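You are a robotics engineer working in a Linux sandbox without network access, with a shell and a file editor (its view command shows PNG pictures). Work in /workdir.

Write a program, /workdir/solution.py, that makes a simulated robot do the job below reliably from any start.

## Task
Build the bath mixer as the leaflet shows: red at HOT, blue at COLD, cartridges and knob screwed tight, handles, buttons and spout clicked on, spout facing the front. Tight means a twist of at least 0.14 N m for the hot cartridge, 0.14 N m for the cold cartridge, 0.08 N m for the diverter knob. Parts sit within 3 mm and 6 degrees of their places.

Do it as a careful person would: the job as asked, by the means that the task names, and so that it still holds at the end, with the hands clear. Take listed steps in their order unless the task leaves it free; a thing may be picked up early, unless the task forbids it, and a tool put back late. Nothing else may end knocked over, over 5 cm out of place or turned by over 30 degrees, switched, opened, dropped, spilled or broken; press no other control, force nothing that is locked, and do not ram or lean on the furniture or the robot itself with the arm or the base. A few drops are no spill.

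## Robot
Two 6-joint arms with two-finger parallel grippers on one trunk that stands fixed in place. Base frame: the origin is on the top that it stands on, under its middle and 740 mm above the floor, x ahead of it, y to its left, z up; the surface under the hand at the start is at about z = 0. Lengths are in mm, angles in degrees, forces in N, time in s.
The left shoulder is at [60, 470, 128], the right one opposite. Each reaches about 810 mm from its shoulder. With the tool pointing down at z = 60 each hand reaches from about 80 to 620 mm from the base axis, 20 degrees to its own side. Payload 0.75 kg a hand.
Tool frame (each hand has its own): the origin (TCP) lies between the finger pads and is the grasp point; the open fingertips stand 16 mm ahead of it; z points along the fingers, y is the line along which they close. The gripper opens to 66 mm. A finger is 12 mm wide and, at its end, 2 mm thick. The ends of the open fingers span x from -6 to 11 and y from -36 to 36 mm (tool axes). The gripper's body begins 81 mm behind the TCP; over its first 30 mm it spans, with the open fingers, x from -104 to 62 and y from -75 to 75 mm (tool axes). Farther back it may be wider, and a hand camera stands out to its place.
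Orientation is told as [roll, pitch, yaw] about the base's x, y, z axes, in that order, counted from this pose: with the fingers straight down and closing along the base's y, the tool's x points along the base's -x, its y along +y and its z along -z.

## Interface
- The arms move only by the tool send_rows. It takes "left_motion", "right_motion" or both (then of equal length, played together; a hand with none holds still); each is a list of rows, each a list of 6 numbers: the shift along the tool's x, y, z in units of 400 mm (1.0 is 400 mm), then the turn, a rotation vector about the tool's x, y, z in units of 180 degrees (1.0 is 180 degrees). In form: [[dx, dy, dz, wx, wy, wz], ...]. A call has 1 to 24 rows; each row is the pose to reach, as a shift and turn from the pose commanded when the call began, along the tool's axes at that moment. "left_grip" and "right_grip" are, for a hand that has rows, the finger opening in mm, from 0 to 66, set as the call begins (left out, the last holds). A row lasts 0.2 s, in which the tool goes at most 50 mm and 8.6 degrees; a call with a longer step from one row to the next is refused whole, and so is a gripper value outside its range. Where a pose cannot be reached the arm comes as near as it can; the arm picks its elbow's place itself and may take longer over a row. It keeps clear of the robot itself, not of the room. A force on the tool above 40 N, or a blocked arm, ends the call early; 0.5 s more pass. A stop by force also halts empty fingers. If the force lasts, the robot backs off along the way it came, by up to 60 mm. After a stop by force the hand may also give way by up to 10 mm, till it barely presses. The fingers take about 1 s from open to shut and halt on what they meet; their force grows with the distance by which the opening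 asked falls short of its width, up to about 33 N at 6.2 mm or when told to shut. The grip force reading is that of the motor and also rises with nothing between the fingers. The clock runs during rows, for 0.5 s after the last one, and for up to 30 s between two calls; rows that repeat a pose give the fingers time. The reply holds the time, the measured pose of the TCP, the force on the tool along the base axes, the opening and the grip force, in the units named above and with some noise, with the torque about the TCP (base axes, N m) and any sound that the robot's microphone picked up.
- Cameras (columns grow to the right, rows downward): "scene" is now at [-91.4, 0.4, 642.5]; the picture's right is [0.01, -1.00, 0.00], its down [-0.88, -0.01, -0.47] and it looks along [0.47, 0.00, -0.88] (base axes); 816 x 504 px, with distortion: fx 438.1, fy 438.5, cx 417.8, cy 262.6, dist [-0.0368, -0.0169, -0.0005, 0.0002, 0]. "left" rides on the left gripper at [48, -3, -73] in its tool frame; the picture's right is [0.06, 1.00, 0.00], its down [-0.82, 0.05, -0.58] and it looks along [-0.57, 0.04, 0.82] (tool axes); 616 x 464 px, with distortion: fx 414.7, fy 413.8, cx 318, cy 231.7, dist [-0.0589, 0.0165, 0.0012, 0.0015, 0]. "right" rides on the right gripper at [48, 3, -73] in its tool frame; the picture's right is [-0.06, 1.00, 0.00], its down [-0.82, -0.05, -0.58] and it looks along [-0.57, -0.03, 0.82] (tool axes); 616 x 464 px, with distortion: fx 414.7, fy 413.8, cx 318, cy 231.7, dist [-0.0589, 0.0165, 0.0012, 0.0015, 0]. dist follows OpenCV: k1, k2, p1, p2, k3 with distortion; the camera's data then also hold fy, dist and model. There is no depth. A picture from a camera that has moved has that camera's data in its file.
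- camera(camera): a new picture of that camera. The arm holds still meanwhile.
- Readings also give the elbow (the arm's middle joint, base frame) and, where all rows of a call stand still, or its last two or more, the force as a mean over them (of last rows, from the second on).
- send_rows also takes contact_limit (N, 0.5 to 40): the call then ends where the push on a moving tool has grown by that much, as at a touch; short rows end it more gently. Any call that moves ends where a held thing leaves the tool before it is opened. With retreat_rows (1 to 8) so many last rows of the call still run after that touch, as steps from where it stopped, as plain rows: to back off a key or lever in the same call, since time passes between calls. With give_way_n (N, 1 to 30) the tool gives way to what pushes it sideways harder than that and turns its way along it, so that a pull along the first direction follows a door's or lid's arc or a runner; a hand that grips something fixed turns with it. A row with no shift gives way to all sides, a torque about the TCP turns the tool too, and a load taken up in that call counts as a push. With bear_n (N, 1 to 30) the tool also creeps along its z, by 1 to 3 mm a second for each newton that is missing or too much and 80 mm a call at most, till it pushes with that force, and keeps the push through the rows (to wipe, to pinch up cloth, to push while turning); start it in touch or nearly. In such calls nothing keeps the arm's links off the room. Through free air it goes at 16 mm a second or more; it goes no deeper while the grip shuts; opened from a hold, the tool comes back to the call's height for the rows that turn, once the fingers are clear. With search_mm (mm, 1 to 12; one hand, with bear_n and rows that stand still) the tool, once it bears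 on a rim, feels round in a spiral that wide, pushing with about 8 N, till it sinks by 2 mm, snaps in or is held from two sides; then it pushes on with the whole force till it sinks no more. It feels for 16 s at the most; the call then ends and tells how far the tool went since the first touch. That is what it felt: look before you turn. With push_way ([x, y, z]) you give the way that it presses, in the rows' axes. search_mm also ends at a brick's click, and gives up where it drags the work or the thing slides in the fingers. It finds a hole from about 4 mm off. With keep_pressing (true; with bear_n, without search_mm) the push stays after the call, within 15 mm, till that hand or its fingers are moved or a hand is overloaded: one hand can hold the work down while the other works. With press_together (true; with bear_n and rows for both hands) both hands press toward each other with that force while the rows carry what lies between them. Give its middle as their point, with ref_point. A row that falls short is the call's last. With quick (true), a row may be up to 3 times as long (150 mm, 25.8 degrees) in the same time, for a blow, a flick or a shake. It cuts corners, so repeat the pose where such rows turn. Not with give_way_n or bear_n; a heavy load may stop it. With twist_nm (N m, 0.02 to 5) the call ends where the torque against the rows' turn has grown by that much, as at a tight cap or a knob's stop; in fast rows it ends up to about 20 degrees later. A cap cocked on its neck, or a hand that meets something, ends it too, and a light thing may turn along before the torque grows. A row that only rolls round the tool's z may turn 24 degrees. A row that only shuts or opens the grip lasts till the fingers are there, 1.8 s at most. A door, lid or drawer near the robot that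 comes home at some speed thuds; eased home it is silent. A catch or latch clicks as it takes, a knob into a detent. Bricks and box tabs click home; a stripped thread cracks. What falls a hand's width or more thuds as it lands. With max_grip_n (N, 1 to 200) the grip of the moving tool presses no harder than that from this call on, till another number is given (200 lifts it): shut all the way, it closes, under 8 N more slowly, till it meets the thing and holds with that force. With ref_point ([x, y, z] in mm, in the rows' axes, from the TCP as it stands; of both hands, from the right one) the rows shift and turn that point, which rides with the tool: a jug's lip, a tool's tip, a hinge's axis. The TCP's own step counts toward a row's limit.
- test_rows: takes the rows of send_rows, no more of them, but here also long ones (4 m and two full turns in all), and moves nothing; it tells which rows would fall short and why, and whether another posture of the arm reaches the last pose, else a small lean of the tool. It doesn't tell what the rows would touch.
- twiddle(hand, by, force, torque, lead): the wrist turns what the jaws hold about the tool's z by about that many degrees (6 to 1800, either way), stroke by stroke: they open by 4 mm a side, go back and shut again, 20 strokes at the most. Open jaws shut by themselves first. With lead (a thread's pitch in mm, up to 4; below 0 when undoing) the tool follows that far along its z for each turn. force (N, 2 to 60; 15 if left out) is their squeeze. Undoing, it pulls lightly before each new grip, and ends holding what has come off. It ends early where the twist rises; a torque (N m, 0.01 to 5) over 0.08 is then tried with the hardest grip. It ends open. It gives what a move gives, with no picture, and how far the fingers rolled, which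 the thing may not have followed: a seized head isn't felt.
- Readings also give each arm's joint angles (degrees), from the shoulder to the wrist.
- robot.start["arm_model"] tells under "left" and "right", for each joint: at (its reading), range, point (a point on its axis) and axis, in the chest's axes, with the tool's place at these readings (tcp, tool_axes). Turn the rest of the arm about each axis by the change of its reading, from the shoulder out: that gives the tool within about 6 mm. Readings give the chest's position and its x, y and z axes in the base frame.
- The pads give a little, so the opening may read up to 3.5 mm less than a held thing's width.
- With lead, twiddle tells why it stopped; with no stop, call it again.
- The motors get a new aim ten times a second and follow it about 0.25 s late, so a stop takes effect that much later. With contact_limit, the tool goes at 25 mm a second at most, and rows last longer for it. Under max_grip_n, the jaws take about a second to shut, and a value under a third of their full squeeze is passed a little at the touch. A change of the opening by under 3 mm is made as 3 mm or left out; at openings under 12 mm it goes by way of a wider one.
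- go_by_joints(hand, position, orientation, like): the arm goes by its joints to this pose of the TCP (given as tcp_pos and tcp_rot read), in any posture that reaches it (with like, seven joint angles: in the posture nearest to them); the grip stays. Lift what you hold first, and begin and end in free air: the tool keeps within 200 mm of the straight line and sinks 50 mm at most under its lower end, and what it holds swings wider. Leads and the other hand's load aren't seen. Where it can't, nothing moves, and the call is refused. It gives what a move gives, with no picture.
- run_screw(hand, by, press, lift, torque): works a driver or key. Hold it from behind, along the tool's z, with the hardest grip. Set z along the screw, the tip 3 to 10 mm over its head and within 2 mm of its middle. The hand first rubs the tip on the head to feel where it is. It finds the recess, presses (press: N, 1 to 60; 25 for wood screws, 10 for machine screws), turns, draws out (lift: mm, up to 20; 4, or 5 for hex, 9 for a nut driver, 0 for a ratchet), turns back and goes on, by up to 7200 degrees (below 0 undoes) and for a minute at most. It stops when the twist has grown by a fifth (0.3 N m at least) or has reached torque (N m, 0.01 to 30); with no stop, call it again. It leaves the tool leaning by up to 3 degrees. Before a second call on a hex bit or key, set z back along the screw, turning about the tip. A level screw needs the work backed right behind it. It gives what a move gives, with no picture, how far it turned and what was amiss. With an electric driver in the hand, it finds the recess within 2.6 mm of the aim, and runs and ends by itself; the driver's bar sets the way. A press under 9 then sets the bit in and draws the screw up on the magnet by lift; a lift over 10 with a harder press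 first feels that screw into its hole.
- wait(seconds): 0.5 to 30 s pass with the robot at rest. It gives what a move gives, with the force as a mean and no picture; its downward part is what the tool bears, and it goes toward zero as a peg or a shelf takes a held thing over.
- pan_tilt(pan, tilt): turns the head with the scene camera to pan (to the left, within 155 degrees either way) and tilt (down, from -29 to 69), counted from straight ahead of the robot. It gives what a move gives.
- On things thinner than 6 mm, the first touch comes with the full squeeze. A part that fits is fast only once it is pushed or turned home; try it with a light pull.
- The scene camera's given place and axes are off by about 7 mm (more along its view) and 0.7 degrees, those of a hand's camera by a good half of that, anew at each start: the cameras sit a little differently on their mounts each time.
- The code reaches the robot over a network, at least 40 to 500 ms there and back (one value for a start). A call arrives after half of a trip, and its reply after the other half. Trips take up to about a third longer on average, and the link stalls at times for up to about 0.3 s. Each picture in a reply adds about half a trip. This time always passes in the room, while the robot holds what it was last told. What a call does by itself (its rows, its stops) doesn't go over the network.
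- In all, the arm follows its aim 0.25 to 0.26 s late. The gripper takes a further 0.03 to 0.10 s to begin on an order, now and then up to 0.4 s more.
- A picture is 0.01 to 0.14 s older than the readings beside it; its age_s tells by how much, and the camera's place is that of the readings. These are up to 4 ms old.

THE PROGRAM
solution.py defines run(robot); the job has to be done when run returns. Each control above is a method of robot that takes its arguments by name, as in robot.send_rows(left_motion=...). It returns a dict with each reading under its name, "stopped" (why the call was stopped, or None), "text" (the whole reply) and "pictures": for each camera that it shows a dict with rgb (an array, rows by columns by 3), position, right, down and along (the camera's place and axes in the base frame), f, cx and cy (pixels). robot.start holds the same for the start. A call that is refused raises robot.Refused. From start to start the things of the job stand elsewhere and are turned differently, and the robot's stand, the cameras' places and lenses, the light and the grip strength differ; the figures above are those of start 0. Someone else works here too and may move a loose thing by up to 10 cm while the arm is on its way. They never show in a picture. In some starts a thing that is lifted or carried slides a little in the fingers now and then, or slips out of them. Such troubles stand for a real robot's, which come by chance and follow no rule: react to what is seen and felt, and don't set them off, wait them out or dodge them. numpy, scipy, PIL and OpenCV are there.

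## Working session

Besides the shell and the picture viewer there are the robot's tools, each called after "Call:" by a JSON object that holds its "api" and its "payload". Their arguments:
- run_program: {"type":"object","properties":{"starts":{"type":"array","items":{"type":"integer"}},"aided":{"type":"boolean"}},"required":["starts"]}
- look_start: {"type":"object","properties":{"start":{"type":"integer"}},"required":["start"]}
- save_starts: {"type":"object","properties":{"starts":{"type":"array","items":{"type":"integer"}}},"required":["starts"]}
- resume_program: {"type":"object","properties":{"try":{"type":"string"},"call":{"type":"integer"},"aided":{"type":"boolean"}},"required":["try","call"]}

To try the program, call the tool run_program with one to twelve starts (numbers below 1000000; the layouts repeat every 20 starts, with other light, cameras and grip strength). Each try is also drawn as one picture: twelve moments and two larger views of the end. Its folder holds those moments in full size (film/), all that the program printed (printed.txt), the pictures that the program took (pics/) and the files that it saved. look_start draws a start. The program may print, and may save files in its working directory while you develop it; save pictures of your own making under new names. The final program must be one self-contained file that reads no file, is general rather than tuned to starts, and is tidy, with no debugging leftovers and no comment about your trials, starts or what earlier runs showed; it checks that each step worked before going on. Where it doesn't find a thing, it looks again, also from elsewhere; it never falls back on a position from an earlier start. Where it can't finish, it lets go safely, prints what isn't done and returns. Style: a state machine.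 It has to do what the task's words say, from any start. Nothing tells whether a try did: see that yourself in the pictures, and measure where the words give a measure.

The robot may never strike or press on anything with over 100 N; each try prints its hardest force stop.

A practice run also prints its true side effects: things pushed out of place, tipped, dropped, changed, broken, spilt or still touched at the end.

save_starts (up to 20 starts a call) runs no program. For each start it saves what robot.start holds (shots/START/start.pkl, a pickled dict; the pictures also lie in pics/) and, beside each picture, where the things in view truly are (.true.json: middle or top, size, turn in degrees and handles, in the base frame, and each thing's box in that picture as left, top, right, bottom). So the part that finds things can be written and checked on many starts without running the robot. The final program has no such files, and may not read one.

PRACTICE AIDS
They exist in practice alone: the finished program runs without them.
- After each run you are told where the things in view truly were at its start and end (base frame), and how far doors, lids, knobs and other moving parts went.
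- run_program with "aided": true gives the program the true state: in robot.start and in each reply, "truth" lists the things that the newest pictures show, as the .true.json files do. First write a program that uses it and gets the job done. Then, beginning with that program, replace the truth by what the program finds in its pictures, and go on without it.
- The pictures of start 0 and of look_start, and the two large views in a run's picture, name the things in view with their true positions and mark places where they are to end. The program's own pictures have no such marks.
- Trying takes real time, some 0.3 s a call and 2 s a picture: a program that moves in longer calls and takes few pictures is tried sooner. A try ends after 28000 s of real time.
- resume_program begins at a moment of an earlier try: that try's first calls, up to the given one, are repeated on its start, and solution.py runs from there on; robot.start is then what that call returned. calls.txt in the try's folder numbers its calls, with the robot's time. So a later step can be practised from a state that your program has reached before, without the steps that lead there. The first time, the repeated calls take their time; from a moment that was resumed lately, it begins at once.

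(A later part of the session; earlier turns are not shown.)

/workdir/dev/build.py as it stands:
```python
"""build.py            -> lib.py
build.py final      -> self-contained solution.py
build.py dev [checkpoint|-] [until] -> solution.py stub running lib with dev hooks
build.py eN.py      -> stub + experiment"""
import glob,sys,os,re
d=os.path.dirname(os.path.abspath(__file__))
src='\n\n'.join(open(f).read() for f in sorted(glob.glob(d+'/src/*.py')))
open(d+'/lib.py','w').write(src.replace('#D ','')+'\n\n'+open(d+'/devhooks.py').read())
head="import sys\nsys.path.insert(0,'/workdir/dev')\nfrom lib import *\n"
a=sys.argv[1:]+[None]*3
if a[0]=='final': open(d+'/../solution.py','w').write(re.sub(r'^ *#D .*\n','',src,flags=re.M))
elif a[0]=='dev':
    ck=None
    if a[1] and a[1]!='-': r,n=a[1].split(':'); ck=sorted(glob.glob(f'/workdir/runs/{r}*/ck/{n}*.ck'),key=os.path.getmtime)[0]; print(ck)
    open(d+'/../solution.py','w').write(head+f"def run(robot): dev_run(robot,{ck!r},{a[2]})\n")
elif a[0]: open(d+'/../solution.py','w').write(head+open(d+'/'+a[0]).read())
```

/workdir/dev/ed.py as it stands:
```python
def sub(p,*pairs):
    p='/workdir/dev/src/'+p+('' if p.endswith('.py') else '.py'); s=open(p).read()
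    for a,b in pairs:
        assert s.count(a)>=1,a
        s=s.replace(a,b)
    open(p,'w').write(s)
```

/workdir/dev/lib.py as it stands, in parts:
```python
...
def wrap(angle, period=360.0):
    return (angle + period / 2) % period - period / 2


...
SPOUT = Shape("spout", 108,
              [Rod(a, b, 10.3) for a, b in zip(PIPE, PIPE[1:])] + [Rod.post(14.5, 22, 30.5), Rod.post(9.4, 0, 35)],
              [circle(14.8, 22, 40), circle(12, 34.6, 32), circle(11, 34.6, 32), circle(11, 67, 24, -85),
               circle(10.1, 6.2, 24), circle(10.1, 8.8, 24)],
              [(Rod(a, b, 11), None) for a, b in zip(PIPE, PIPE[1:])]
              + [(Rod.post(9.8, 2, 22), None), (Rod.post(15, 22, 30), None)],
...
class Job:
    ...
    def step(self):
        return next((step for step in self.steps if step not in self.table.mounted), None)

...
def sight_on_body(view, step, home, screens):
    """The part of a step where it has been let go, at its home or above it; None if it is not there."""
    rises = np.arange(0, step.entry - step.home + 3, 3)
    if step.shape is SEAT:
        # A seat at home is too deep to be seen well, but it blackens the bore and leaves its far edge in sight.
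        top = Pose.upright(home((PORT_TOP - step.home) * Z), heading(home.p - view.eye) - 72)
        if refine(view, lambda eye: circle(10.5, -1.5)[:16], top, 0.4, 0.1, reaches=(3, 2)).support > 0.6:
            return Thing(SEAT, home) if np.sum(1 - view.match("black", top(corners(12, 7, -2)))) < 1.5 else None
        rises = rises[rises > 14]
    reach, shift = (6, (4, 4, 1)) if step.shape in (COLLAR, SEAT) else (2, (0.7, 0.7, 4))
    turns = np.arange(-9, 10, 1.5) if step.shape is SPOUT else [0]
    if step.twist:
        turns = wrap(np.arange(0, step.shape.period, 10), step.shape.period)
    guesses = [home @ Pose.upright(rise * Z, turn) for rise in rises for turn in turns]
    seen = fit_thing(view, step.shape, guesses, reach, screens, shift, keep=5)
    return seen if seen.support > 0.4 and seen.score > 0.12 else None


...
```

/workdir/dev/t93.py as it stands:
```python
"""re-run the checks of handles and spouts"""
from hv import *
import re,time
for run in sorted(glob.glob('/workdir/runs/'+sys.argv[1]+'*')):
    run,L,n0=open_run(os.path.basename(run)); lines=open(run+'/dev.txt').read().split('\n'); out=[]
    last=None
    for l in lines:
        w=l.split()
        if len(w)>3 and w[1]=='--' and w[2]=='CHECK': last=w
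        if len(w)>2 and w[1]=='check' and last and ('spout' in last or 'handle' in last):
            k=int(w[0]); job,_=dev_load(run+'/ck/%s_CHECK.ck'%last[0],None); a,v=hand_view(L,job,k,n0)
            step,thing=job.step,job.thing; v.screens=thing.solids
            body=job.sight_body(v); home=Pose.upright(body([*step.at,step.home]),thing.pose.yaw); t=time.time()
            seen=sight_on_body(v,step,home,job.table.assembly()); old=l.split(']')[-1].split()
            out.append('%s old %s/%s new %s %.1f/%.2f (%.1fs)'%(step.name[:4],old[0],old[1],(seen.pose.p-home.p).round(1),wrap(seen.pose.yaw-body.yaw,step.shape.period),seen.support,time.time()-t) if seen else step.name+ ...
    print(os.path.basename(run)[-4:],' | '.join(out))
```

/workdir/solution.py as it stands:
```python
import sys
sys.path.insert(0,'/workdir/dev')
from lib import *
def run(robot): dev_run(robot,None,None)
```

Call:
{"api": "run_program", "payload": {"starts": [245,300,301,302,304,306,307,309,311,312,313,314]}}

```text
start 245: the program ran to its end; ended at 1407 s after 837 calls; force stops 0; side effects: none; picture: runs/059_start245/film.png
truly, at the start (base frame, mm): valve seat middle [216.0, 538.0, 6.0], turned -104.0 degrees; valve shroud middle [462.0, 153.0, 14.0], turned -114.0 degrees; valve seat middle [170.0, 149.0, 6.0], turned -88.0 degrees; valve shroud middle [107.0, 94.0, 14.0], turned -59.0 degrees; spout collar middle [313.0, -304.0, 6.0], turned 62.0 degrees; hot cartridge middle [371.0, 486.0, 35.0], turned -91.0 degrees; hot cross handle middle [288.0, 329.0, 14.0], turned -83.0 degrees; hot index button middle [368.0, 381.0, 20.0], turned -91.0 degrees; cold cartridge middle [369.0, 431.0, 35.0], turned -91.0 degrees; cold cross handle middle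 [76.0, 228.0, 14.0], turned -110.0 degrees; cold index button middle [367.0, 336.0, 20.0], turned -91.0 degrees; bath spout middle [448.0, -222.0, 13.0], turned 94.0 degrees; diverter knob middle [164.0, -221.0, 15.0], turned 95.0 degrees; cartridge block middle [369.0, 411.0, 9.0], turned -91.0 degrees; spout block middle [403.0, -172.0, 36.0], turned -69.0 degrees
truly, at the end (base frame, mm): valve shroud middle [307.0, 141.0, 92.0], turned -136.0 degrees; valve shroud middle [307.0, -41.0, 92.0], turned -80.0 degrees; spout collar middle [307.0, 51.0, 84.0], turned 82.0 degrees; hot cross handle middle [308.0, 140.0, 122.0], turned -90.0 degrees; hot index button middle [308.0, 140.0, 137.0], turned -152.0 degrees; cold cross handle middle [308.0, -40.0, 122.0], turned -179.0 degrees; cold index button middle [308.0, -40.0, 137.0], turned -151.0 degrees; bath spout middle [266.0, 51.0, 123.0], turned -92.0 degrees; diverter knob middle [363.0, 50.0, 85.0], turned 120.0 degrees; cartridge block middle [369.0, 410.0, 9.0], turned -91.0 degrees
hot valve seat: mounted
cold valve seat: mounted
hot cartridge: mounted
cold cartridge: mounted
hot shroud: mounted
cold shroud: mounted
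diverter knob: mounted
hot handle: mounted
cold handle: mounted
hot button: mounted
cold button: mounted
collar: mounted
spout: the place is out of reach in this grip
spout: mounted
The mixer is built.

start 300: the program ran to its end; ended at 1439 s after 769 calls; force stops 0; side effects: none; picture: runs/059_start300/film.png
truly, at the start (base frame, mm): valve seat middle [215.0, 263.0, 6.0], turned 162.0 degrees; valve shroud middle [194.0, 44.0, 14.0], turned 112.0 degrees; valve seat middle [307.0, 92.0, 6.0], turned -126.0 degrees; valve shroud middle [171.0, -77.0, 14.0], turned 25.0 degrees; spout collar middle [205.0, -167.0, 6.0], turned 15.0 degrees; hot cartridge middle [308.0, 306.0, 35.0], turned -97.0 degrees; hot cross handle middle [128.0, 258.0, 14.0], turned -54.0 degrees; hot index button middle [295.0, 202.0, 20.0], turned -97.0 degrees; cold cartridge middle [301.0, 252.0, 35.0], turned -97.0 degrees; cold cross handle middle [175.0, 145.0, 14.0], turned -108.0 degrees; cold index button middle [289.0, 158.0, 20.0], turned -97.0 degrees; bath spout middle [325.0, -335.0, 62.0], turned -108.0 degrees; diverter knob middle [219.0, -390.0, 15.0], turned -146.0 degrees; bath mixer body middle [320.0, -100.0, 42.0], turned -90.0 degrees; cartridge block middle [298.0, 232.0, 9.0], turned -97.0 degrees; mixer leaflet middle [620.0, -199.0, 133.0], turned -82.0 degrees
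truly, at the end (base frame, mm): valve shroud middle [309.0, -10.0, 92.0], turned -27.0 degrees; valve shroud middle [308.0, -189.0, 92.0], turned 35.0 degrees; spout collar middle [308.0, -99.0, 84.0], turned -104.0 degrees; hot cross handle middle [308.0, -10.0, 122.0], turned -2.0 degrees; hot index button middle [308.0, -10.0, 137.0], turned -116.0 degrees; cold cross handle middle [308.0, -190.0, 122.0], turned -179.0 degrees; cold index button middle [308.0, -190.0, 137.0], turned -137.0 degrees; bath spout middle [266.0, -100.0, 123.0], turned -90.0 degrees; diverter knob middle [363.0, -100.0, 85.0], turned 36.0 degrees; spout block middle [326.0, -337.0, 36.0], turned -109.0 degrees
hot valve seat: mounted
cold valve seat: mounted
hot cartridge: mounted
cold cartridge: mounted
hot shroud: mounted
cold shroud: mounted
diverter knob: mounted
hot handle: mounted
cold handle: the part is not under the hand
cold handle: the part is not as it was seen
cold handle: mounted
hot button: mounted
cold button: mounted
collar: mounted
spout: mounted
The mixer is built.

start 301: the program ran to its end; ended at 1353 s after 840 calls; force stops 0; side effects: none; picture: runs/059_start301/film.png
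truly, at the start (base frame, mm): valve seat middle [469.0, 150.0, 6.0], turned 105.0 degrees; valve shroud middle [526.0, 240.0, 14.0], turned -83.0 degrees; valve seat middle [264.0, 302.0, 6.0], turned -25.0 degrees; valve shroud middle [213.0, 92.0, 14.0], turned -138.0 degrees; spout collar middle [220.0, -194.0, 6.0], turned 45.0 degrees; hot cartridge middle [399.0, 348.0, 35.0], turned -89.0 degrees; hot cross handle middle [134.0, 287.0, 14.0], turned -127.0 degrees; hot index button middle [401.0, 243.0, 20.0], turned -89.0 degrees; cold cartridge middle [400.0, 293.0, 35.0], turned -89.0 degrees; cold cross handle middle [252.0, 203.0, 14.0], turned -86.0 degrees; cold index button middle [402.0, 198.0, 20.0], turned -89.0 degrees; bath spout middle [400.0, -443.0, 13.0], turned 38.0 degrees; diverter knob middle [105.0, -347.0, 15.0], turned -180.0 degrees; bath mixer body middle [370.0, -50.0, 42.0], turned -90.0 degrees; cartridge block middle [400.0, 273.0, 9.0], turned -89.0 degrees; mixer leaflet middle [643.0, -68.0, 133.0], turned -82.0 degrees
truly, at the end (base frame, mm): valve shroud middle [358.0, 41.0, 92.0], turned -129.0 degrees; valve shroud middle [359.0, -141.0, 92.0], turned -158.0 degrees; spout collar middle [357.0, -51.0, 84.0], turned 45.0 degrees; hot cross handle middle [358.0, 40.0, 122.0], turned -91.0 degrees; hot index button middle [358.0, 40.0, 137.0], turned -129.0 degrees; cold cross handle middle [358.0, -140.0, 122.0], turned -178.0 degrees; cold index button middle [358.0, -140.0, 137.0], turned -130.0 degrees; bath spout middle [316.0, -50.0, 123.0], turned -91.0 degrees; diverter knob middle [413.0, -50.0, 85.0], turned -82.0 degrees
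hot valve seat: mounted
cold valve seat: mounted
hot cartridge: mounted
cold cartridge: mounted
hot shroud: mounted
cold shroud: mounted
diverter knob: mounted
hot handle: mounted
cold handle: mounted
hot button: mounted
cold button: mounted
collar: mounted
spout: mounted
The mixer is built.

start 302: the program ran to its end; ended at 1369 s after 792 calls; force stops 0; side effects: none; picture: runs/059_start302/film.png
truly, at the start (base frame, mm): valve seat middle [124.0, 332.0, 6.0], turned -25.0 degrees; valve shroud middle [289.0, 281.0, 14.0], turned -143.0 degrees; valve seat middle [374.0, 395.0, 6.0], turned 118.0 degrees; valve shroud middle [520.0, 197.0, 14.0], turned -69.0 degrees; spout collar middle [228.0, -285.0, 6.0], turned 66.0 degrees; hot cartridge middle [406.0, 298.0, 35.0], turned -80.0 degrees; hot cross handle middle [270.0, 364.0, 14.0], turned 23.0 degrees; hot index button middle [424.0, 195.0, 20.0], turned -80.0 degrees; cold cartridge middle [416.0, 244.0, 35.0], turned -80.0 degrees; cold cross handle middle [145.0, 209.0, 14.0], turned 94.0 degrees; cold index button middle [432.0, 151.0, 20.0], turned -80.0 degrees; bath spout middle [352.0, -316.0, 62.0], turned -118.0 degrees; diverter knob middle [145.0, -319.0, 15.0], turned -131.0 degrees; bath mixer body middle [370.0, -50.0, 42.0], turned -90.0 degrees; cartridge block middle [419.0, 224.0, 9.0], turned -80.0 degrees; spout block middle [354.0, -317.0, 36.0], turned -118.0 degrees
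truly, at the end (base frame, mm): valve shroud middle [358.0, 41.0, 92.0], turned -162.0 degrees; valve shroud middle [359.0, -141.0, 92.0], turned -109.0 degrees; spout collar middle [358.0, -51.0, 84.0], turned -14.0 degrees; hot cross handle middle [358.0, 40.0, 122.0], turned -2.0 degrees; hot index button middle [358.0, 40.0, 137.0], turned -118.0 degrees; cold cross handle middle [358.0, -140.0, 122.0], turned 3.0 degrees; cold index button middle [358.0, -140.0, 137.0], turned -119.0 degrees; bath spout middle [316.0, -51.0, 123.0], turned -89.0 degrees; diverter knob middle [413.0, -50.0, 85.0], turned -34.0 degrees
hot valve seat: mounted
cold valve seat: mounted
hot cartridge: mounted
cold cartridge: mounted
hot shroud: mounted
cold shroud: mounted
diverter knob: mounted
hot handle: mounted
cold handle: mounted
hot button: mounted
cold button: mounted
collar: mounted
spout: mounted
The mixer is built.

start 304: the program ran to its end; ended at 1320 s after 746 calls; force stops 0; side effects: none; picture: runs/059_start304/film.png
truly, at the start (base frame, mm): valve seat middle [447.0, 425.0, 6.0], turned -85.0 degrees; valve shroud middle [212.0, 1.0, 14.0], turned 176.0 degrees; valve seat middle [537.0, 38.0, 6.0], turned 73.0 degrees; valve shroud middle [513.0, 139.0, 14.0], turned -95.0 degrees; spout collar middle [251.0, -297.0, 6.0], turned 80.0 degrees; hot cartridge middle [428.0, 342.0, 35.0], turned -91.0 degrees; hot cross handle middle [149.0, 175.0, 14.0], turned -76.0 degrees; hot index button middle [425.0, 237.0, 20.0], turned -91.0 degrees; cold cartridge middle [427.0, 287.0, 35.0], turned -91.0 degrees; cold cross handle middle [341.0, 193.0, 14.0], turned -77.0 degrees; cold index button middle [424.0, 192.0, 20.0],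 turned -91.0 degrees; bath spout middle [431.0, -335.0, 62.0], turned -77.0 degrees; diverter knob middle [346.0, -450.0, 15.0], turned 1.0 degrees; bath mixer body middle [370.0, -50.0, 42.0], turned -90.0 degrees; cartridge block middle [426.0, 267.0, 9.0], turned -91.0 degrees; spout block middle [433.0, -334.0, 36.0], turned -77.0 degrees
truly, at the end (base frame, mm): valve shroud middle [357.0, -141.0, 92.0], turned 177.0 degrees; valve shroud middle [357.0, 40.0, 92.0], turned -114.0 degrees; spout collar middle [357.0, -50.0, 84.0], turned 81.0 degrees; hot cross handle middle [358.0, 40.0, 122.0], turned -92.0 degrees; hot index button middle [358.0, 40.0, 137.0], turned -131.0 degrees; cold cross handle middle [358.0, -140.0, 122.0], turned -179.0 degrees; cold index button middle [358.0, -140.0, 137.0], turned -130.0 degrees; bath spout middle [316.0, -50.0, 123.0], turned -89.0 degrees; diverter knob middle [413.0, -50.0, 85.0], turned 157.0 degrees
hot valve seat: mounted
cold valve seat: mounted
hot cartridge: mounted
cold cartridge: mounted
hot shroud: mounted
cold shroud: mounted
diverter knob: mounted
hot handle: mounted
cold handle: mounted
hot button: mounted
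cold button: mounted
collar: mounted
spout: mounted
The mixer is built.

start 306: the program ran to its end; ended at 1242 s after 789 calls; force stops 0; side effects: none; picture: runs/059_start306/film.png
truly, at the start (base frame, mm): valve seat middle [306.0, 327.0, 6.0], turned -149.0 degrees; valve shroud middle [180.0, -134.0, 14.0], turned 84.0 degrees; valve seat middle [148.0, 172.0, 6.0], turned -118.0 degrees; valve shroud middle [523.0, 301.0, 14.0], turned 156.0 degrees; spout collar middle [179.0, -214.0, 6.0], turned 40.0 degrees; hot cartridge middle [351.0, 253.0, 35.0], turned -95.0 degrees; hot cross handle middle [190.0, 275.0, 14.0], turned -93.0 degrees; hot index button middle [341.0, 148.0, 20.0], turned -95.0 degrees; cold cartridge middle [345.0, 198.0, 35.0], turned -95.0 degrees; cold cross handle middle [237.0, 138.0, 14.0], turned 43.0 degrees; cold index button middle [337.0, 104.0, 20.0], turned -95.0 degrees; bath spout middle [390.0, -349.0, 62.0], turned -97.0 degrees; diverter knob middle [121.0, -313.0, 15.0], turned -113.0 degrees; spout block middle [392.0, -349.0, 36.0], turned -97.0 degrees; cartridge block middle [344.0, 178.0, 9.0], turned -95.0 degrees; bath mixer body middle [320.0, -100.0, 42.0], turned -90.0 degrees
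truly, at the end (base frame, mm): valve shroud middle [308.0, -189.0, 92.0], turned 85.0 degrees; valve shroud middle [308.0, -8.0, 92.0], turned -84.0 degrees; spout collar middle [306.0, -99.0, 84.0], turned 20.0 degrees; hot cross handle middle [307.0, -8.0, 122.0], turned -91.0 degrees; hot index button middle [307.0, -8.0, 137.0], turned -114.0 degrees; cold cross handle middle [307.0, -188.0, 122.0], turned 1.0 degrees; cold index button middle [307.0, -188.0, 137.0], turned -139.0 degrees; bath spout middle [265.0, -99.0, 123.0], turned -90.0 degrees; diverter knob middle [362.0, -98.0, 85.0], turned -33.0 degrees; spout block middle [392.0, -349.0, 36.0], turned -97.0 degrees
hot valve seat: mounted
cold valve seat: mounted
hot cartridge: mounted
cold cartridge: mounted
hot shroud: mounted
cold shroud: mounted
diverter knob: mounted
hot handle: mounted
cold handle: mounted
hot button: mounted
cold button: mounted
collar: mounted
spout: mounted
The mixer is built.

start 307: the program ran to its end; ended at 1583 s after 833 calls; force stops 0; side effects: none; picture: runs/059_start307/film.png
truly, at the start (base frame, mm): valve seat middle [552.0, 124.0, 6.0], turned -89.0 degrees; valve shroud middle [309.0, 417.0, 14.0], turned 33.0 degrees; valve seat middle [527.0, 36.0, 6.0], turned -171.0 degrees; valve shroud middle [200.0, -248.0, 14.0], turned -23.0 degrees; spout collar middle [229.0, -28.0, 6.0], turned -65.0 degrees; hot cartridge middle [409.0, 269.0, 35.0], turned -92.0 degrees; hot cross handle middle [304.0, 229.0, 14.0], turned -81.0 degrees; hot index button middle [405.0, 164.0, 20.0], turned -92.0 degrees; cold cartridge middle [407.0, 214.0, 35.0], turned -92.0 degrees; cold cross handle middle [141.0, 64.0, 14.0], turned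 108.0 degrees; cold index button middle [403.0, 119.0, 20.0], turned -92.0 degrees; bath spout middle [458.0, -449.0, 13.0], turned 48.0 degrees; diverter knob middle [331.0, -316.0, 15.0], turned -154.0 degrees; bath mixer body middle [370.0, -100.0, 42.0], turned -90.0 degrees; cartridge block middle [406.0, 194.0, 9.0], turned -92.0 degrees; spout block middle [458.0, -376.0, 36.0], turned -122.0 degrees
truly, at the end (base frame, mm): valve shroud middle [358.0, -9.0, 92.0], turned -5.0 degrees; valve shroud middle [357.0, -191.0, 92.0], turned -24.0 degrees; spout collar middle [358.0, -100.0, 84.0], turned -86.0 degrees; hot cross handle middle [358.0, -10.0, 122.0], turned 91.0 degrees; hot index button middle [358.0, -10.0, 137.0], turned -111.0 degrees; cold cross handle middle [358.0, -190.0, 122.0], turned 90.0 degrees; cold index button middle [358.0, -190.0, 137.0], turned -131.0 degrees; bath spout middle [316.0, -101.0, 123.0], turned -89.0 degrees; diverter knob middle [413.0, -100.0, 85.0], turned -25.0 degrees
hot valve seat: mounted
cold valve seat: mounted
hot cartridge: mounted
cold cartridge: mounted
hot shroud: mounted
cold shroud: mounted
diverter knob: mounted
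hot handle: mounted
cold handle: mounted
hot button: mounted
cold button: mounted
collar: mounted
spout: mounted
The mixer is built.

start 309: the program ran to its end; ended at 1298 s after 790 calls; force stops 0; side effects: none; picture: runs/059_start309/film.png
truly, at the start (base frame, mm): valve seat middle [297.0, 255.0, 6.0], turned 154.0 degrees; valve shroud middle [500.0, 35.0, 14.0], turned 21.0 degrees; valve seat middle [378.0, 218.0, 6.0], turned 51.0 degrees; valve shroud middle [228.0, -88.0, 14.0], turned -27.0 degrees; spout collar middle [498.0, -34.0, 6.0], turned -61.0 degrees; hot cartridge middle [473.0, 309.0, 35.0], turned -78.0 degrees; hot cross handle middle [237.0, 376.0, 14.0], turned 46.0 degrees; hot index button middle [495.0, 206.0, 20.0], turned -78.0 degrees; cold cartridge middle [485.0, 255.0, 35.0], turned -78.0 degrees; cold cross handle middle [223.0, 241.0, 14.0], turned 48.0 degrees; cold index button middle [504.0, 162.0, 20.0], turned -78.0 degrees; bath spout middle [439.0, -331.0, 62.0], turned -88.0 degrees; diverter knob middle [116.0, -287.0, 15.0], turned 55.0 degrees; bath mixer body middle [370.0, -50.0, 42.0], turned -90.0 degrees; cartridge block middle [489.0, 236.0, 9.0], turned -78.0 degrees; spout block middle [441.0, -331.0, 36.0], turned -88.0 degrees
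truly, at the end (base frame, mm): valve shroud middle [358.0, 41.0, 92.0], turned 2.0 degrees; valve shroud middle [358.0, -141.0, 92.0], turned -28.0 degrees; spout collar middle [359.0, -49.0, 84.0], turned -60.0 degrees; hot cross handle middle [358.0, 40.0, 122.0], turned -1.0 degrees; hot index button middle [358.0, 40.0, 137.0], turned -117.0 degrees; cold cross handle middle [358.0, -140.0, 122.0], turned 2.0 degrees; cold index button middle [358.0, -140.0, 137.0], turned -118.0 degrees; bath spout middle [316.0, -50.0, 123.0], turned -90.0 degrees; diverter knob middle [413.0, -50.0, 85.0], turned 162.0 degrees
hot valve seat: mounted
cold valve seat: mounted
hot cartridge: mounted
cold cartridge: mounted
hot shroud: mounted
cold shroud: mounted
diverter knob: mounted
hot handle: the part is not under the hand
hot handle: the part is not as it was seen
hot handle: mounted
cold handle: mounted
hot button: mounted
cold button: mounted
collar: mounted
spout: mounted
The mixer is built.

start 311: the program ran to its end; ended at 1747 s after 842 calls; force stops 0; side effects: none; picture: runs/059_start311/film.png
truly, at the start (base frame, mm): valve seat middle [381.0, 367.0, 6.0], turned -34.0 degrees; valve shroud middle [275.0, 249.0, 14.0], turned -118.0 degrees; valve seat middle [190.0, -87.0, 6.0], turned 152.0 degrees; valve shroud middle [515.0, -68.0, 14.0], turned -165.0 degrees; spout collar middle [196.0, -142.0, 6.0], turned 118.0 degrees; hot cartridge middle [420.0, 265.0, 35.0], turned -60.0 degrees; hot cross handle middle [197.0, 240.0, 14.0], turned 96.0 degrees; hot index button middle [472.0, 174.0, 20.0], turned -60.0 degrees; cold cartridge middle [447.0, 217.0, 35.0], turned -60.0 degrees; cold cross handle middle [315.0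, 134.0, 14.0], turned -94.0 degrees; cold index button middle [495.0, 135.0, 20.0], turned -60.0 degrees; bath spout middle [480.0, -428.0, 62.0], turned -90.0 degrees; diverter knob middle [364.0, -429.0, 15.0], turned -71.0 degrees; bath mixer body middle [370.0, -150.0, 42.0], turned -90.0 degrees; cartridge block middle [457.0, 200.0, 9.0], turned -60.0 degrees; spout block middle [482.0, -428.0, 36.0], turned -90.0 degrees
truly, at the end (base frame, mm): valve shroud middle [357.0, -60.0, 92.0], turned 83.0 degrees; valve shroud middle [358.0, -241.0, 92.0], turned -144.0 degrees; spout collar middle [358.0, -150.0, 84.0], turned 99.0 degrees; hot cross handle middle [358.0, -60.0, 122.0], turned -88.0 degrees; hot index button middle [358.0, -60.0, 137.0], turned 143.0 degrees; cold cross handle middle [358.0, -240.0, 122.0], turned -178.0 degrees; cold index button middle [358.0, -240.0, 137.0], turned -120.0 degrees; bath spout middle [316.0, -151.0, 123.0], turned -89.0 degrees; diverter knob middle [413.0, -150.0, 85.0], turned 52.0 degrees; spout block middle [482.0, -428.0, 36.0], turned -90.0 degrees
hot valve seat: mounted
cold valve seat: mounted
hot cartridge: mounted
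cold cartridge: mounted
hot shroud: mounted
cold shroud: mounted
diverter knob: mounted
hot handle: mounted
cold handle: mounted
hot button: mounted
cold button: mounted
collar: mounted
spout: mounted
The mixer is built.

start 312: the program ran to its end; ended at 1267 s after 795 calls; force stops 0; side effects: none; picture: runs/059_start312/film.png
truly, at the start (base frame, mm): valve seat middle [129.0, 184.0, 6.0], turned -86.0 degrees; valve shroud middle [272.0, 388.0, 14.0], turned 173.0 degrees; valve seat middle [499.0, 115.0, 6.0], turned -178.0 degrees; valve shroud middle [456.0, 171.0, 14.0], turned 164.0 degrees; spout collar middle [142.0, -194.0, 6.0], turned -121.0 degrees; hot cartridge middle [364.0, 318.0, 35.0], turned -100.0 degrees; hot cross handle middle [174.0, 336.0, 14.0], turned -54.0 degrees; hot index button middle [345.0, 214.0, 20.0], turned -100.0 degrees; cold cartridge middle [354.0, 264.0, 35.0], turned -100.0 degrees; cold cross handle middle [199.0, 138.0, 14.0], turned -99.0 degrees; cold index button middle [337.0, 170.0, 20.0], turned -100.0 degrees; bath spout middle [412.0, -338.0, 62.0], turned -126.0 degrees; diverter knob middle [132.0, -337.0, 15.0], turned 4.0 degrees; bath mixer body middle [370.0, -50.0, 42.0], turned -90.0 degrees; cartridge block middle [351.0, 244.0, 9.0], turned -100.0 degrees; spout block middle [414.0, -339.0, 36.0], turned -126.0 degrees
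truly, at the end (base frame, mm): valve shroud middle [357.0, 41.0, 92.0], turned 134.0 degrees; valve shroud middle [357.0, -140.0, 92.0], turned 125.0 degrees; spout collar middle [358.0, -50.0, 84.0], turned -139.0 degrees; hot cross handle middle [358.0, 40.0, 122.0], turned 1.0 degrees; hot index button middle [358.0, 40.0, 137.0], turned -119.0 degrees; cold cross handle middle [358.0, -140.0, 122.0], turned -179.0 degrees; cold index button middle [358.0, -140.0, 137.0], turned -139.0 degrees; bath spout middle [316.0, -50.0, 123.0], turned -90.0 degrees; diverter knob middle [413.0, -50.0, 85.0], turned 86.0 degrees
hot valve seat: mounted
cold valve seat: mounted
hot cartridge: mounted
cold cartridge: mounted
hot shroud: mounted
cold shroud: mounted
diverter knob: mounted
hot handle: mounted
cold handle: mounted
hot button: mounted
cold button: mounted
collar: mounted
spout: mounted
The mixer is built.

start 313: the program ran to its end; ended at 1466 s after 714 calls; force stops 0; side effects: none; picture: runs/059_start313/film.png
truly, at the start (base frame, mm): valve seat middle [227.0, 246.0, 6.0], turned -45.0 degrees; valve shroud middle [444.0, 236.0, 14.0], turned 11.0 degrees; valve seat middle [425.0, 92.0, 6.0], turned -111.0 degrees; valve shroud middle [167.0, -115.0, 14.0], turned -171.0 degrees; spout collar middle [164.0, -334.0, 6.0], turned 10.0 degrees; hot cartridge middle [350.0, 308.0, 35.0], turned -91.0 degrees; hot cross handle middle [159.0, 299.0, 14.0], turned 4.0 degrees; hot index button middle [347.0, 203.0, 20.0], turned -91.0 degrees; cold cartridge middle [348.0, 253.0, 35.0], turned -91.0 degrees; cold cross handle middle [185.0, 96.0, 14.0], turned -105.0 degrees; cold index button middle [346.0, 158.0, 20.0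], turned -91.0 degrees; bath spout middle [352.0, -318.0, 62.0], turned -98.0 degrees; diverter knob middle [236.0, -279.0, 15.0], turned -111.0 degrees; cartridge block middle [348.0, 233.0, 9.0], turned -91.0 degrees; bath mixer body middle [320.0, -50.0, 42.0], turned -90.0 degrees; mixer leaflet middle [560.0, -154.0, 133.0], turned -86.0 degrees
truly, at the end (base frame, mm): valve shroud middle [308.0, 41.0, 92.0], turned -28.0 degrees; valve shroud middle [309.0, -139.0, 92.0], turned -172.0 degrees; spout collar middle [308.0, -49.0, 84.0], turned 9.0 degrees; hot cross handle middle [308.0, 40.0, 122.0], turned -2.0 degrees; hot index button middle [308.0, 40.0, 137.0], turned -111.0 degrees; cold cross handle middle [308.0, -140.0, 122.0], turned 2.0 degrees; cold index button middle [308.0, -140.0, 137.0], turned -131.0 degrees; bath spout middle [266.0, -51.0, 123.0], turned -89.0 degrees; diverter knob middle [363.0, -50.0, 85.0], turned 25.0 degrees; spout block middle [354.0, -318.0, 36.0], turned -98.0 degrees
hot valve seat: mounted
cold valve seat: mounted
hot cartridge: mounted
cold cartridge: mounted
hot shroud: mounted
cold shroud: mounted
diverter knob: mounted
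hot handle: mounted
cold handle: mounted
hot button: mounted
cold button: mounted
collar: mounted
spout: mounted
The mixer is built.

start 314: the program ran to its end; ended at 1223 s after 768 calls; force stops 0; side effects: none; picture: runs/059_start314/film.png
truly, at the start (base frame, mm): valve seat middle [396.0, 396.0, 6.0], turned 55.0 degrees; valve shroud middle [196.0, 72.0, 14.0], turned -159.0 degrees; valve seat middle [224.0, -14.0, 6.0], turned -13.0 degrees; valve shroud middle [235.0, -165.0, 14.0], turned 50.0 degrees; spout collar middle [191.0, -76.0, 6.0], turned -53.0 degrees; hot cartridge middle [409.0, 325.0, 35.0], turned -111.0 degrees; hot cross handle middle [239.0, 337.0, 14.0], turned -55.0 degrees; hot index button middle [371.0, 227.0, 20.0], turned -111.0 degrees; cold cartridge middle [389.0, 274.0, 35.0], turned -111.0 degrees; cold cross handle middle [215.0, 156.0, 14.0], turned -120.0 degrees; cold index button middle [354.0, 186.0, 20.0], turned -111.0 degrees; bath spout middle [486.0, -286.0, 62.0], turned -80.0 degrees; diverter knob middle [172.0, -389.0, 15.0], turned -112.0 degrees; bath mixer body middle [370.0, -50.0, 42.0], turned -90.0 degrees; cartridge block middle [382.0, 255.0, 9.0], turned -111.0 degrees; mixer leaflet middle [621.0, 16.0, 133.0], turned -98.0 degrees
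truly, at the end (base frame, mm): valve shroud middle [359.0, 39.0, 92.0], turned -158.0 degrees; valve shroud middle [357.0, -140.0, 92.0], turned 49.0 degrees; spout collar middle [358.0, -50.0, 84.0], turned -48.0 degrees; hot cross handle middle [358.0, 40.0, 122.0], turned -92.0 degrees; hot index button middle [358.0, 40.0, 137.0], turned -133.0 degrees; cold cross handle middle [358.0, -140.0, 122.0], turned -179.0 degrees; cold index button middle [358.0, -140.0, 137.0], turned -131.0 degrees; bath spout middle [316.0, -50.0, 123.0], turned -90.0 degrees; diverter knob middle [413.0, -50.0, 85.0], turned 27.0 degrees
hot valve seat: mounted
cold valve seat: mounted
hot cartridge: mounted
cold cartridge: mounted
hot shroud: mounted
cold shroud: mounted
diverter knob: mounted
hot handle: mounted
cold handle: mounted
hot button: mounted
cold button: mounted
collar: mounted
spout: mounted
The mixer is built.
```

```bash
cd /workdir/dev; export OMP_NUM_THREADS=1; cp -r src src_059; PYTHONPATH=. python3 - <<'E'
from ed import sub
sub('70_job',("""    turns = np.arange(-9, 10, 1.5) if step.shape is SPOUT else [0]
    if step.twist:
        turns = wrap(np.arange(0, step.shape.period, 10), step.shape.period)
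""","""    period = step.shape.period
    turns = wrap(np.arange(0, period, 10), period) if step.twist else np.arange(-9, 10, 1.5) if period else [0]
"""))
E
python3 build.py; python3 t93.py 059 | sed 's/\[[^]]*\]//g'
```

```text
t245 hot  old -0.93/0.75 new  -0.9/0.75 (0.4s) | cold old 0.39/0.75 new  2.3/0.79 (0.4s) | spou old -1.41/0.74 new  -1.4/0.74 (0.9s)
t300 hot  old -1.13/0.69 new  -3.3/0.72 (0.4s) | cold old 1.26/0.76 new  1.3/0.76 (0.4s) | spou old 0.32/0.82 new  0.3/0.82 (1.0s)
t301 hot  old -1.95/0.76 new  -2.2/0.77 (0.4s) | cold old 0.65/0.69 new  2.5/0.71 (0.4s) | spou old -0.38/0.82 new  -0.4/0.82 (1.0s)
t302 hot  old -0.21/0.68 new  -2.3/0.78 (0.4s) | cold old 1.13/0.82 new  1.1/0.81 (0.4s) | spou old 1.50/0.81 new  1.5/0.81 (1.0s)
t304 hot  old -0.93/0.68 new  -2.3/0.72 (0.4s) | cold old 1.23/0.78 new  1.2/0.78 (0.4s) | spou old 0.72/0.80 new  0.7/0.80 (1.0s)
t306 hot  old -0.30/0.72 new  -2.5/0.76 (0.4s) | cold old -0.13/0.73 new  -0.1/0.73 (0.4s) | spou old 0.05/0.83 new  0.1/0.83 (1.0s)
t307 hot  old -0.03/0.80 new  -0.0/0.80 (0.4s) | cold old -0.03/0.73 new  -1.0/0.76 (0.4s) | spou old 0.94/0.80 new  0.9/0.80 (0.9s)
t309 hot  old -0.07/0.78 new  -1.4/0.82 (0.3s) | cold old 0.16/0.68 new  2.3/0.69 (0.4s) | spou old 0.23/0.78 new  0.2/0.78 (0.9s)
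t311 hot  old 0.45/0.84 new  0.5/0.84 (0.4s) | cold old 0.35/0.78 new  2.3/0.78 (0.4s) | spou old 0.47/0.86 new  0.5/0.86 (1.0s)
t312 hot  old 0.64/0.71 new  0.8/0.73 (0.4s) | cold old 0.30/0.75 new  2.4/0.77 (0.4s) | spou old 0.35/0.82 new  0.4/0.82 (1.0s)
t313 hot  old -0.32/0.75 new  -2.3/0.80 (0.4s) | cold old 0.46/0.70 new  0.6/0.70 (0.4s) | spou old 1.14/0.78 new  1.1/0.78 (1.0s)
t314 hot  old -0.80/0.77 new  -0.8/0.77 (0.4s) | cold old 1.86/0.69 new  2.3/0.75 (0.4s) | spou old 0.28/0.84 new  0.3/0.84 (1.0s)
```

```bash
cd /workdir/dev; export OMP_NUM_THREADS=1; PYTHONPATH=. python3 - <<'E'
from ed import sub
sub('70_job',("askew > 5 or","askew > 5.5 or"))
E
cd ../runs; for s in 245; do echo == $s; awk '/-- CHOOSE spout/{f=1} f' 059_start$s/dev.txt | cut -c1-210 | head -100; done
```

```text
== 245
718 -- CHOOSE spout t 1183.8
718 plan right spout into its block 9.7 [485.2 -161.5 15.2] [437.5 -155.6 6.2] [12.0 35.0 94.0 64.0 62.0 -119.0] [53.0 48.0 55.0 -34.0 101.0 -55.0] lean 40.0 tilt 92.5 0.15
718 -- APPROACH spout t 1183.8
723 seen [-0.9 1.1 -0.8] 0.31 0.77 0.49 0.00
723 lies 92.5 1.26 0:0.20 91:1.03 92:0.36
723 seen [0.8 1.1 -1.2] 0.63 0.99 0.98 0.00
723 lies 0.35 1.97
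723 plan right spout into its block 11.5 [484.3 -160.4 14.4] [438.2 -154.1 4.9] [12.0 36.0 94.0 63.0 63.0 -119.0] [53.0 49.0 55.0 -34.0 101.0 -55.0] lean 40.0 tilt 92.5 0.00
723 -- GRASP spout t 1192.8
725 seen [-1.9 0.7 -0.6] -0.05 0.73 0.37 0.00
725 seen [1.0 -2.7 0.3] -0.73 0.53 0.29 0.00
729 at grasp [0.6 0.6 -0.1]
731 grip 21.4 27.6
733 held [0.1 -0.4 -1.1] [0.3 -0.3 0.7] 0.51 0.45 0.21 0.00 21.4
733 held [0.2 -0.1 -0.3] [0.2 0.0 0.2] 0.51 0.51 0.22 0.00 21.4
733 -- CARRY spout t 1214.2
737 -- NEST spout t 1228.5
738 held [-1.6 0.4 1.5] [-1.5 -0.6 0.1] 0.42 0.40 0.09 0.00 21.1
738 held [0.1 -0.2 -0.3] [-0.3 -0.2 0.7] 0.43 0.40 0.08 0.00 21.1
738 uncover [10.2 -28.2 10.0] 0.89
740 held [0.3 -0.1 -0.3] [0.1 0.0 0.2] 0.44 0.44 0.09 0.00 21.1
740 held [0.3 -0.1 -0.3] [0.1 0.0 0.2] 0.44 0.44 0.09 0.00 21.1
740 seen [-1.0 4.2 0.9] 0.67 0.74 0.00 0.00
740 lies 0.22 0.74
749 lined up [0.6 0.7 2.6]
750 lowered [-0.8 -0.1 20.0] 0.00 1.50
751 lowered [-1.0 -0.3 16.2] 0.00 2.10
752 lowered [-1.2 -0.6 10.9] 0.00 1.80
753 lowered [-1.3 -0.7 5.9] 0.00 2.40
754 lowered [-1.3 -0.5 0.8] 0.00 2.50
755 lowered [-1.3 -0.5 0.8] 0.00 1.60
756 lowered [-1.3 -0.5 0.6] 4.5 5.5
757 held [0.1 -0.2 -0.2] [1.9 -0.1 -1.7] 0.40 0.36 0.16 0.00 21.1
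757 held [-0.4 -0.1 0.2] [-0.4 -0.4 0.7] 0.41 0.36 0.14 0.00 21.1
757 nested [-1.4 -0.6 0.6] 0.13
760 -- CHOOSE spout t 1263.5
760 plan right spout 21.9 [438.1 -152.7 5.1] [307.7 56.4 68.5] [41.0 23.0 91.0 -6.0 54.0 -156.0] [69.0 47.0 38.0 -13.0 92.0 -110.0] lean 14.0 tilt 0.00 0.00
760 -- APPROACH spout t 1263.5
764 seen [-1.6 -2.0 -1.0] -0.15 0.60 0.60 0.00
764 lies 0.30 1.20
764 seen [-1.1 -3.0 -1.1] -0.18 0.87 0.78 0.00
764 plan right spout 21.8 [437.1 -155.7 4.0] [307.7 56.4 68.5] [41.0 22.0 93.0 -7.0 52.0 -155.0] [69.0 47.0 38.0 -13.0 92.0 -110.0] lean 14.0 tilt 0.82 0.00
764 -- GRASP spout t 1271.4
766 seen [0.3 0.7 0.6] 0.17 0.48 0.48 0.00
766 lies 0.17 0.96
766 seen [-0.0 0.2 0.4] 0.05 0.80 0.80 0.00
773 at grasp [0.9 0.2 -0.2]
775 grip 21.1 28.2
777 held [0.4 -0.3 -0.8] [0.2 1.2 1.5] 0.64 0.28 0.16 0.00 21.1
777 held [-0.1 -0.1 0.6] [0.1 0.1 -0.0] 0.65 0.64 0.16 0.00 21.1
777 -- CARRY spout t 1289.3
780 -- INSERT spout t 1299.3
781 held [-0.3 -0.1 -1.5] [-0.1 -1.3 0.4] 0.49 0.47 0.18 0.00 21.1
781 held [13.0 -1.9 5.2] [0.4 15.9 -3.6] 0.49 0.47 0.22 0.00 21.1
781 body [-1.0 0.0 0.7] -0.12 0.61 424
781 PRINT spout: the place is out of reach in this grip
781 -- CHOOSE spout t 1299.3
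781 plan right spout into its block 2.25 [437.1 -155.5 4.4] [436.8 -154.0 5.7] [41.0 24.0 90.0 -6.0 56.0 -158.0] [41.0 24.0 90.0 -6.0 56.0 -157.0] lean 12.8 tilt 0.34 0.00
781 -- CARRY spout t 1299.3
784 -- NEST spout t 1309.7
785 held [0.3 -0.0 0.1] [-0.0 0.3 0.1] 0.68 0.64 0.18 0.00 21.1
785 held [-0.0 -0.1 0.8] [0.0 0.3 -0.0] 0.68 0.64 0.17 0.00 21.1
785 uncover [-27.8 -11.2 10.0] 0.85
787 held [0.1 -0.1 0.6] [0.0 0.3 -0.1] 0.66 0.66 0.21 0.00 21.1
787 held [-0.1 -0.2 1.4] [0.1 0.4 -0.1] 0.69 0.66 0.22 0.00 21.1
787 seen [-1.0 -1.9 -0.5] -1.14 0.62 0.62 0.00
787 lies 0.22 1.24
791 lined up [-0.0 -0.4 7.0]
792 lowered [0.1 0.6 22.0] 0.00 2.10
793 lowered [-0.6 0.2 17.5] 0.00 3.5
794 lowered [-0.9 0.2 12.9] 0.00 2.30
795 lowered [-1.5 0.4 4.6] 0.00 2.50
796 lowered [-1.1 0.7 -0.2] 0.00 6.0
797 held [0.5 0.1 0.3] [-0.1 0.8 -0.0] 0.59 0.57 0.29 0.00 21.1
797 held [0.3 -0.0 1.2] [-0.0 0.9 -0.2] 0.61 0.57 0.28 0.00 21.1
797 nested [-1.4 0.7 -0.2] 0.29
800 -- CHOOSE spout t 1338.0
800 plan right spout 21.7 [436.1 -156.6 4.2] [306.7 56.4 68.5] [41.0 23.0 92.0 -7.0 54.0 -154.0] [69.0 47.0 38.0 -13.0 92.0 -110.0] lean 14.0 tilt 0.00 0.00
800 -- APPROACH spout t 1338.0
803 seen [-0.1 -0.9 0.8] -0.34 0.60 0.60 0.00
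803 lies 0.15 1.21
803 seen [0.1 -0.1 0.6] 1.64 0.79 0.71 0.00
803 plan right spout 21.7 [436.2 -156.8 4.8] [306.7 56.4 68.5] [41.0 22.0 93.0 -7.0 52.0 -155.0] [69.0 47.0 38.0 -13.0 92.0 -110.0] lean 14.0 tilt 0.80 0.00
803 -- GRASP spout t 1342.1
805 seen [-0.1 0.4 -0.6] 0.21 0.51 0.51 0.00
805 lies 0.12 1.03
805 seen [0.0 0.2 -0.6] 0.01 0.72 0.72 0.00
807 at grasp [0.1 0.4 -0.5]
809 grip 21.1 28.3
811 held [0.2 0.1 -0.8] [-0.5 1.0 2.7] 0.66 0.27 0.20 0.00 21.1
811 held [0.0 -0.0 0.1] [0.0 0.1 0.0] 0.69 0.66 0.21 0.00 21.1
811 -- CARRY spout t 1354.5
814 -- INSERT spout t 1363.7
815 held [-0.2 -0.0 -1.1] [-0.1 -0.9 0.2] 0.57 0.55 0.20 0.00 21.1
815 held [11.3 1.1 -1.5] [-0.4 15.9 -0.2] 0.58 0.55 0.23 0.00 21.1
815 body [-0.2 -0.0 0.7] -0.09 0.64 417
817 lined up [-0.5 -0.1 2.3]
818 lowered [-0.5 0.5 18.8] 0.00 3.3
819 lowered [-0.5 0.1 15.0] 0.00 3.1
820 lowered [-0.7 0.7 7.8] 0.00 3.1
```

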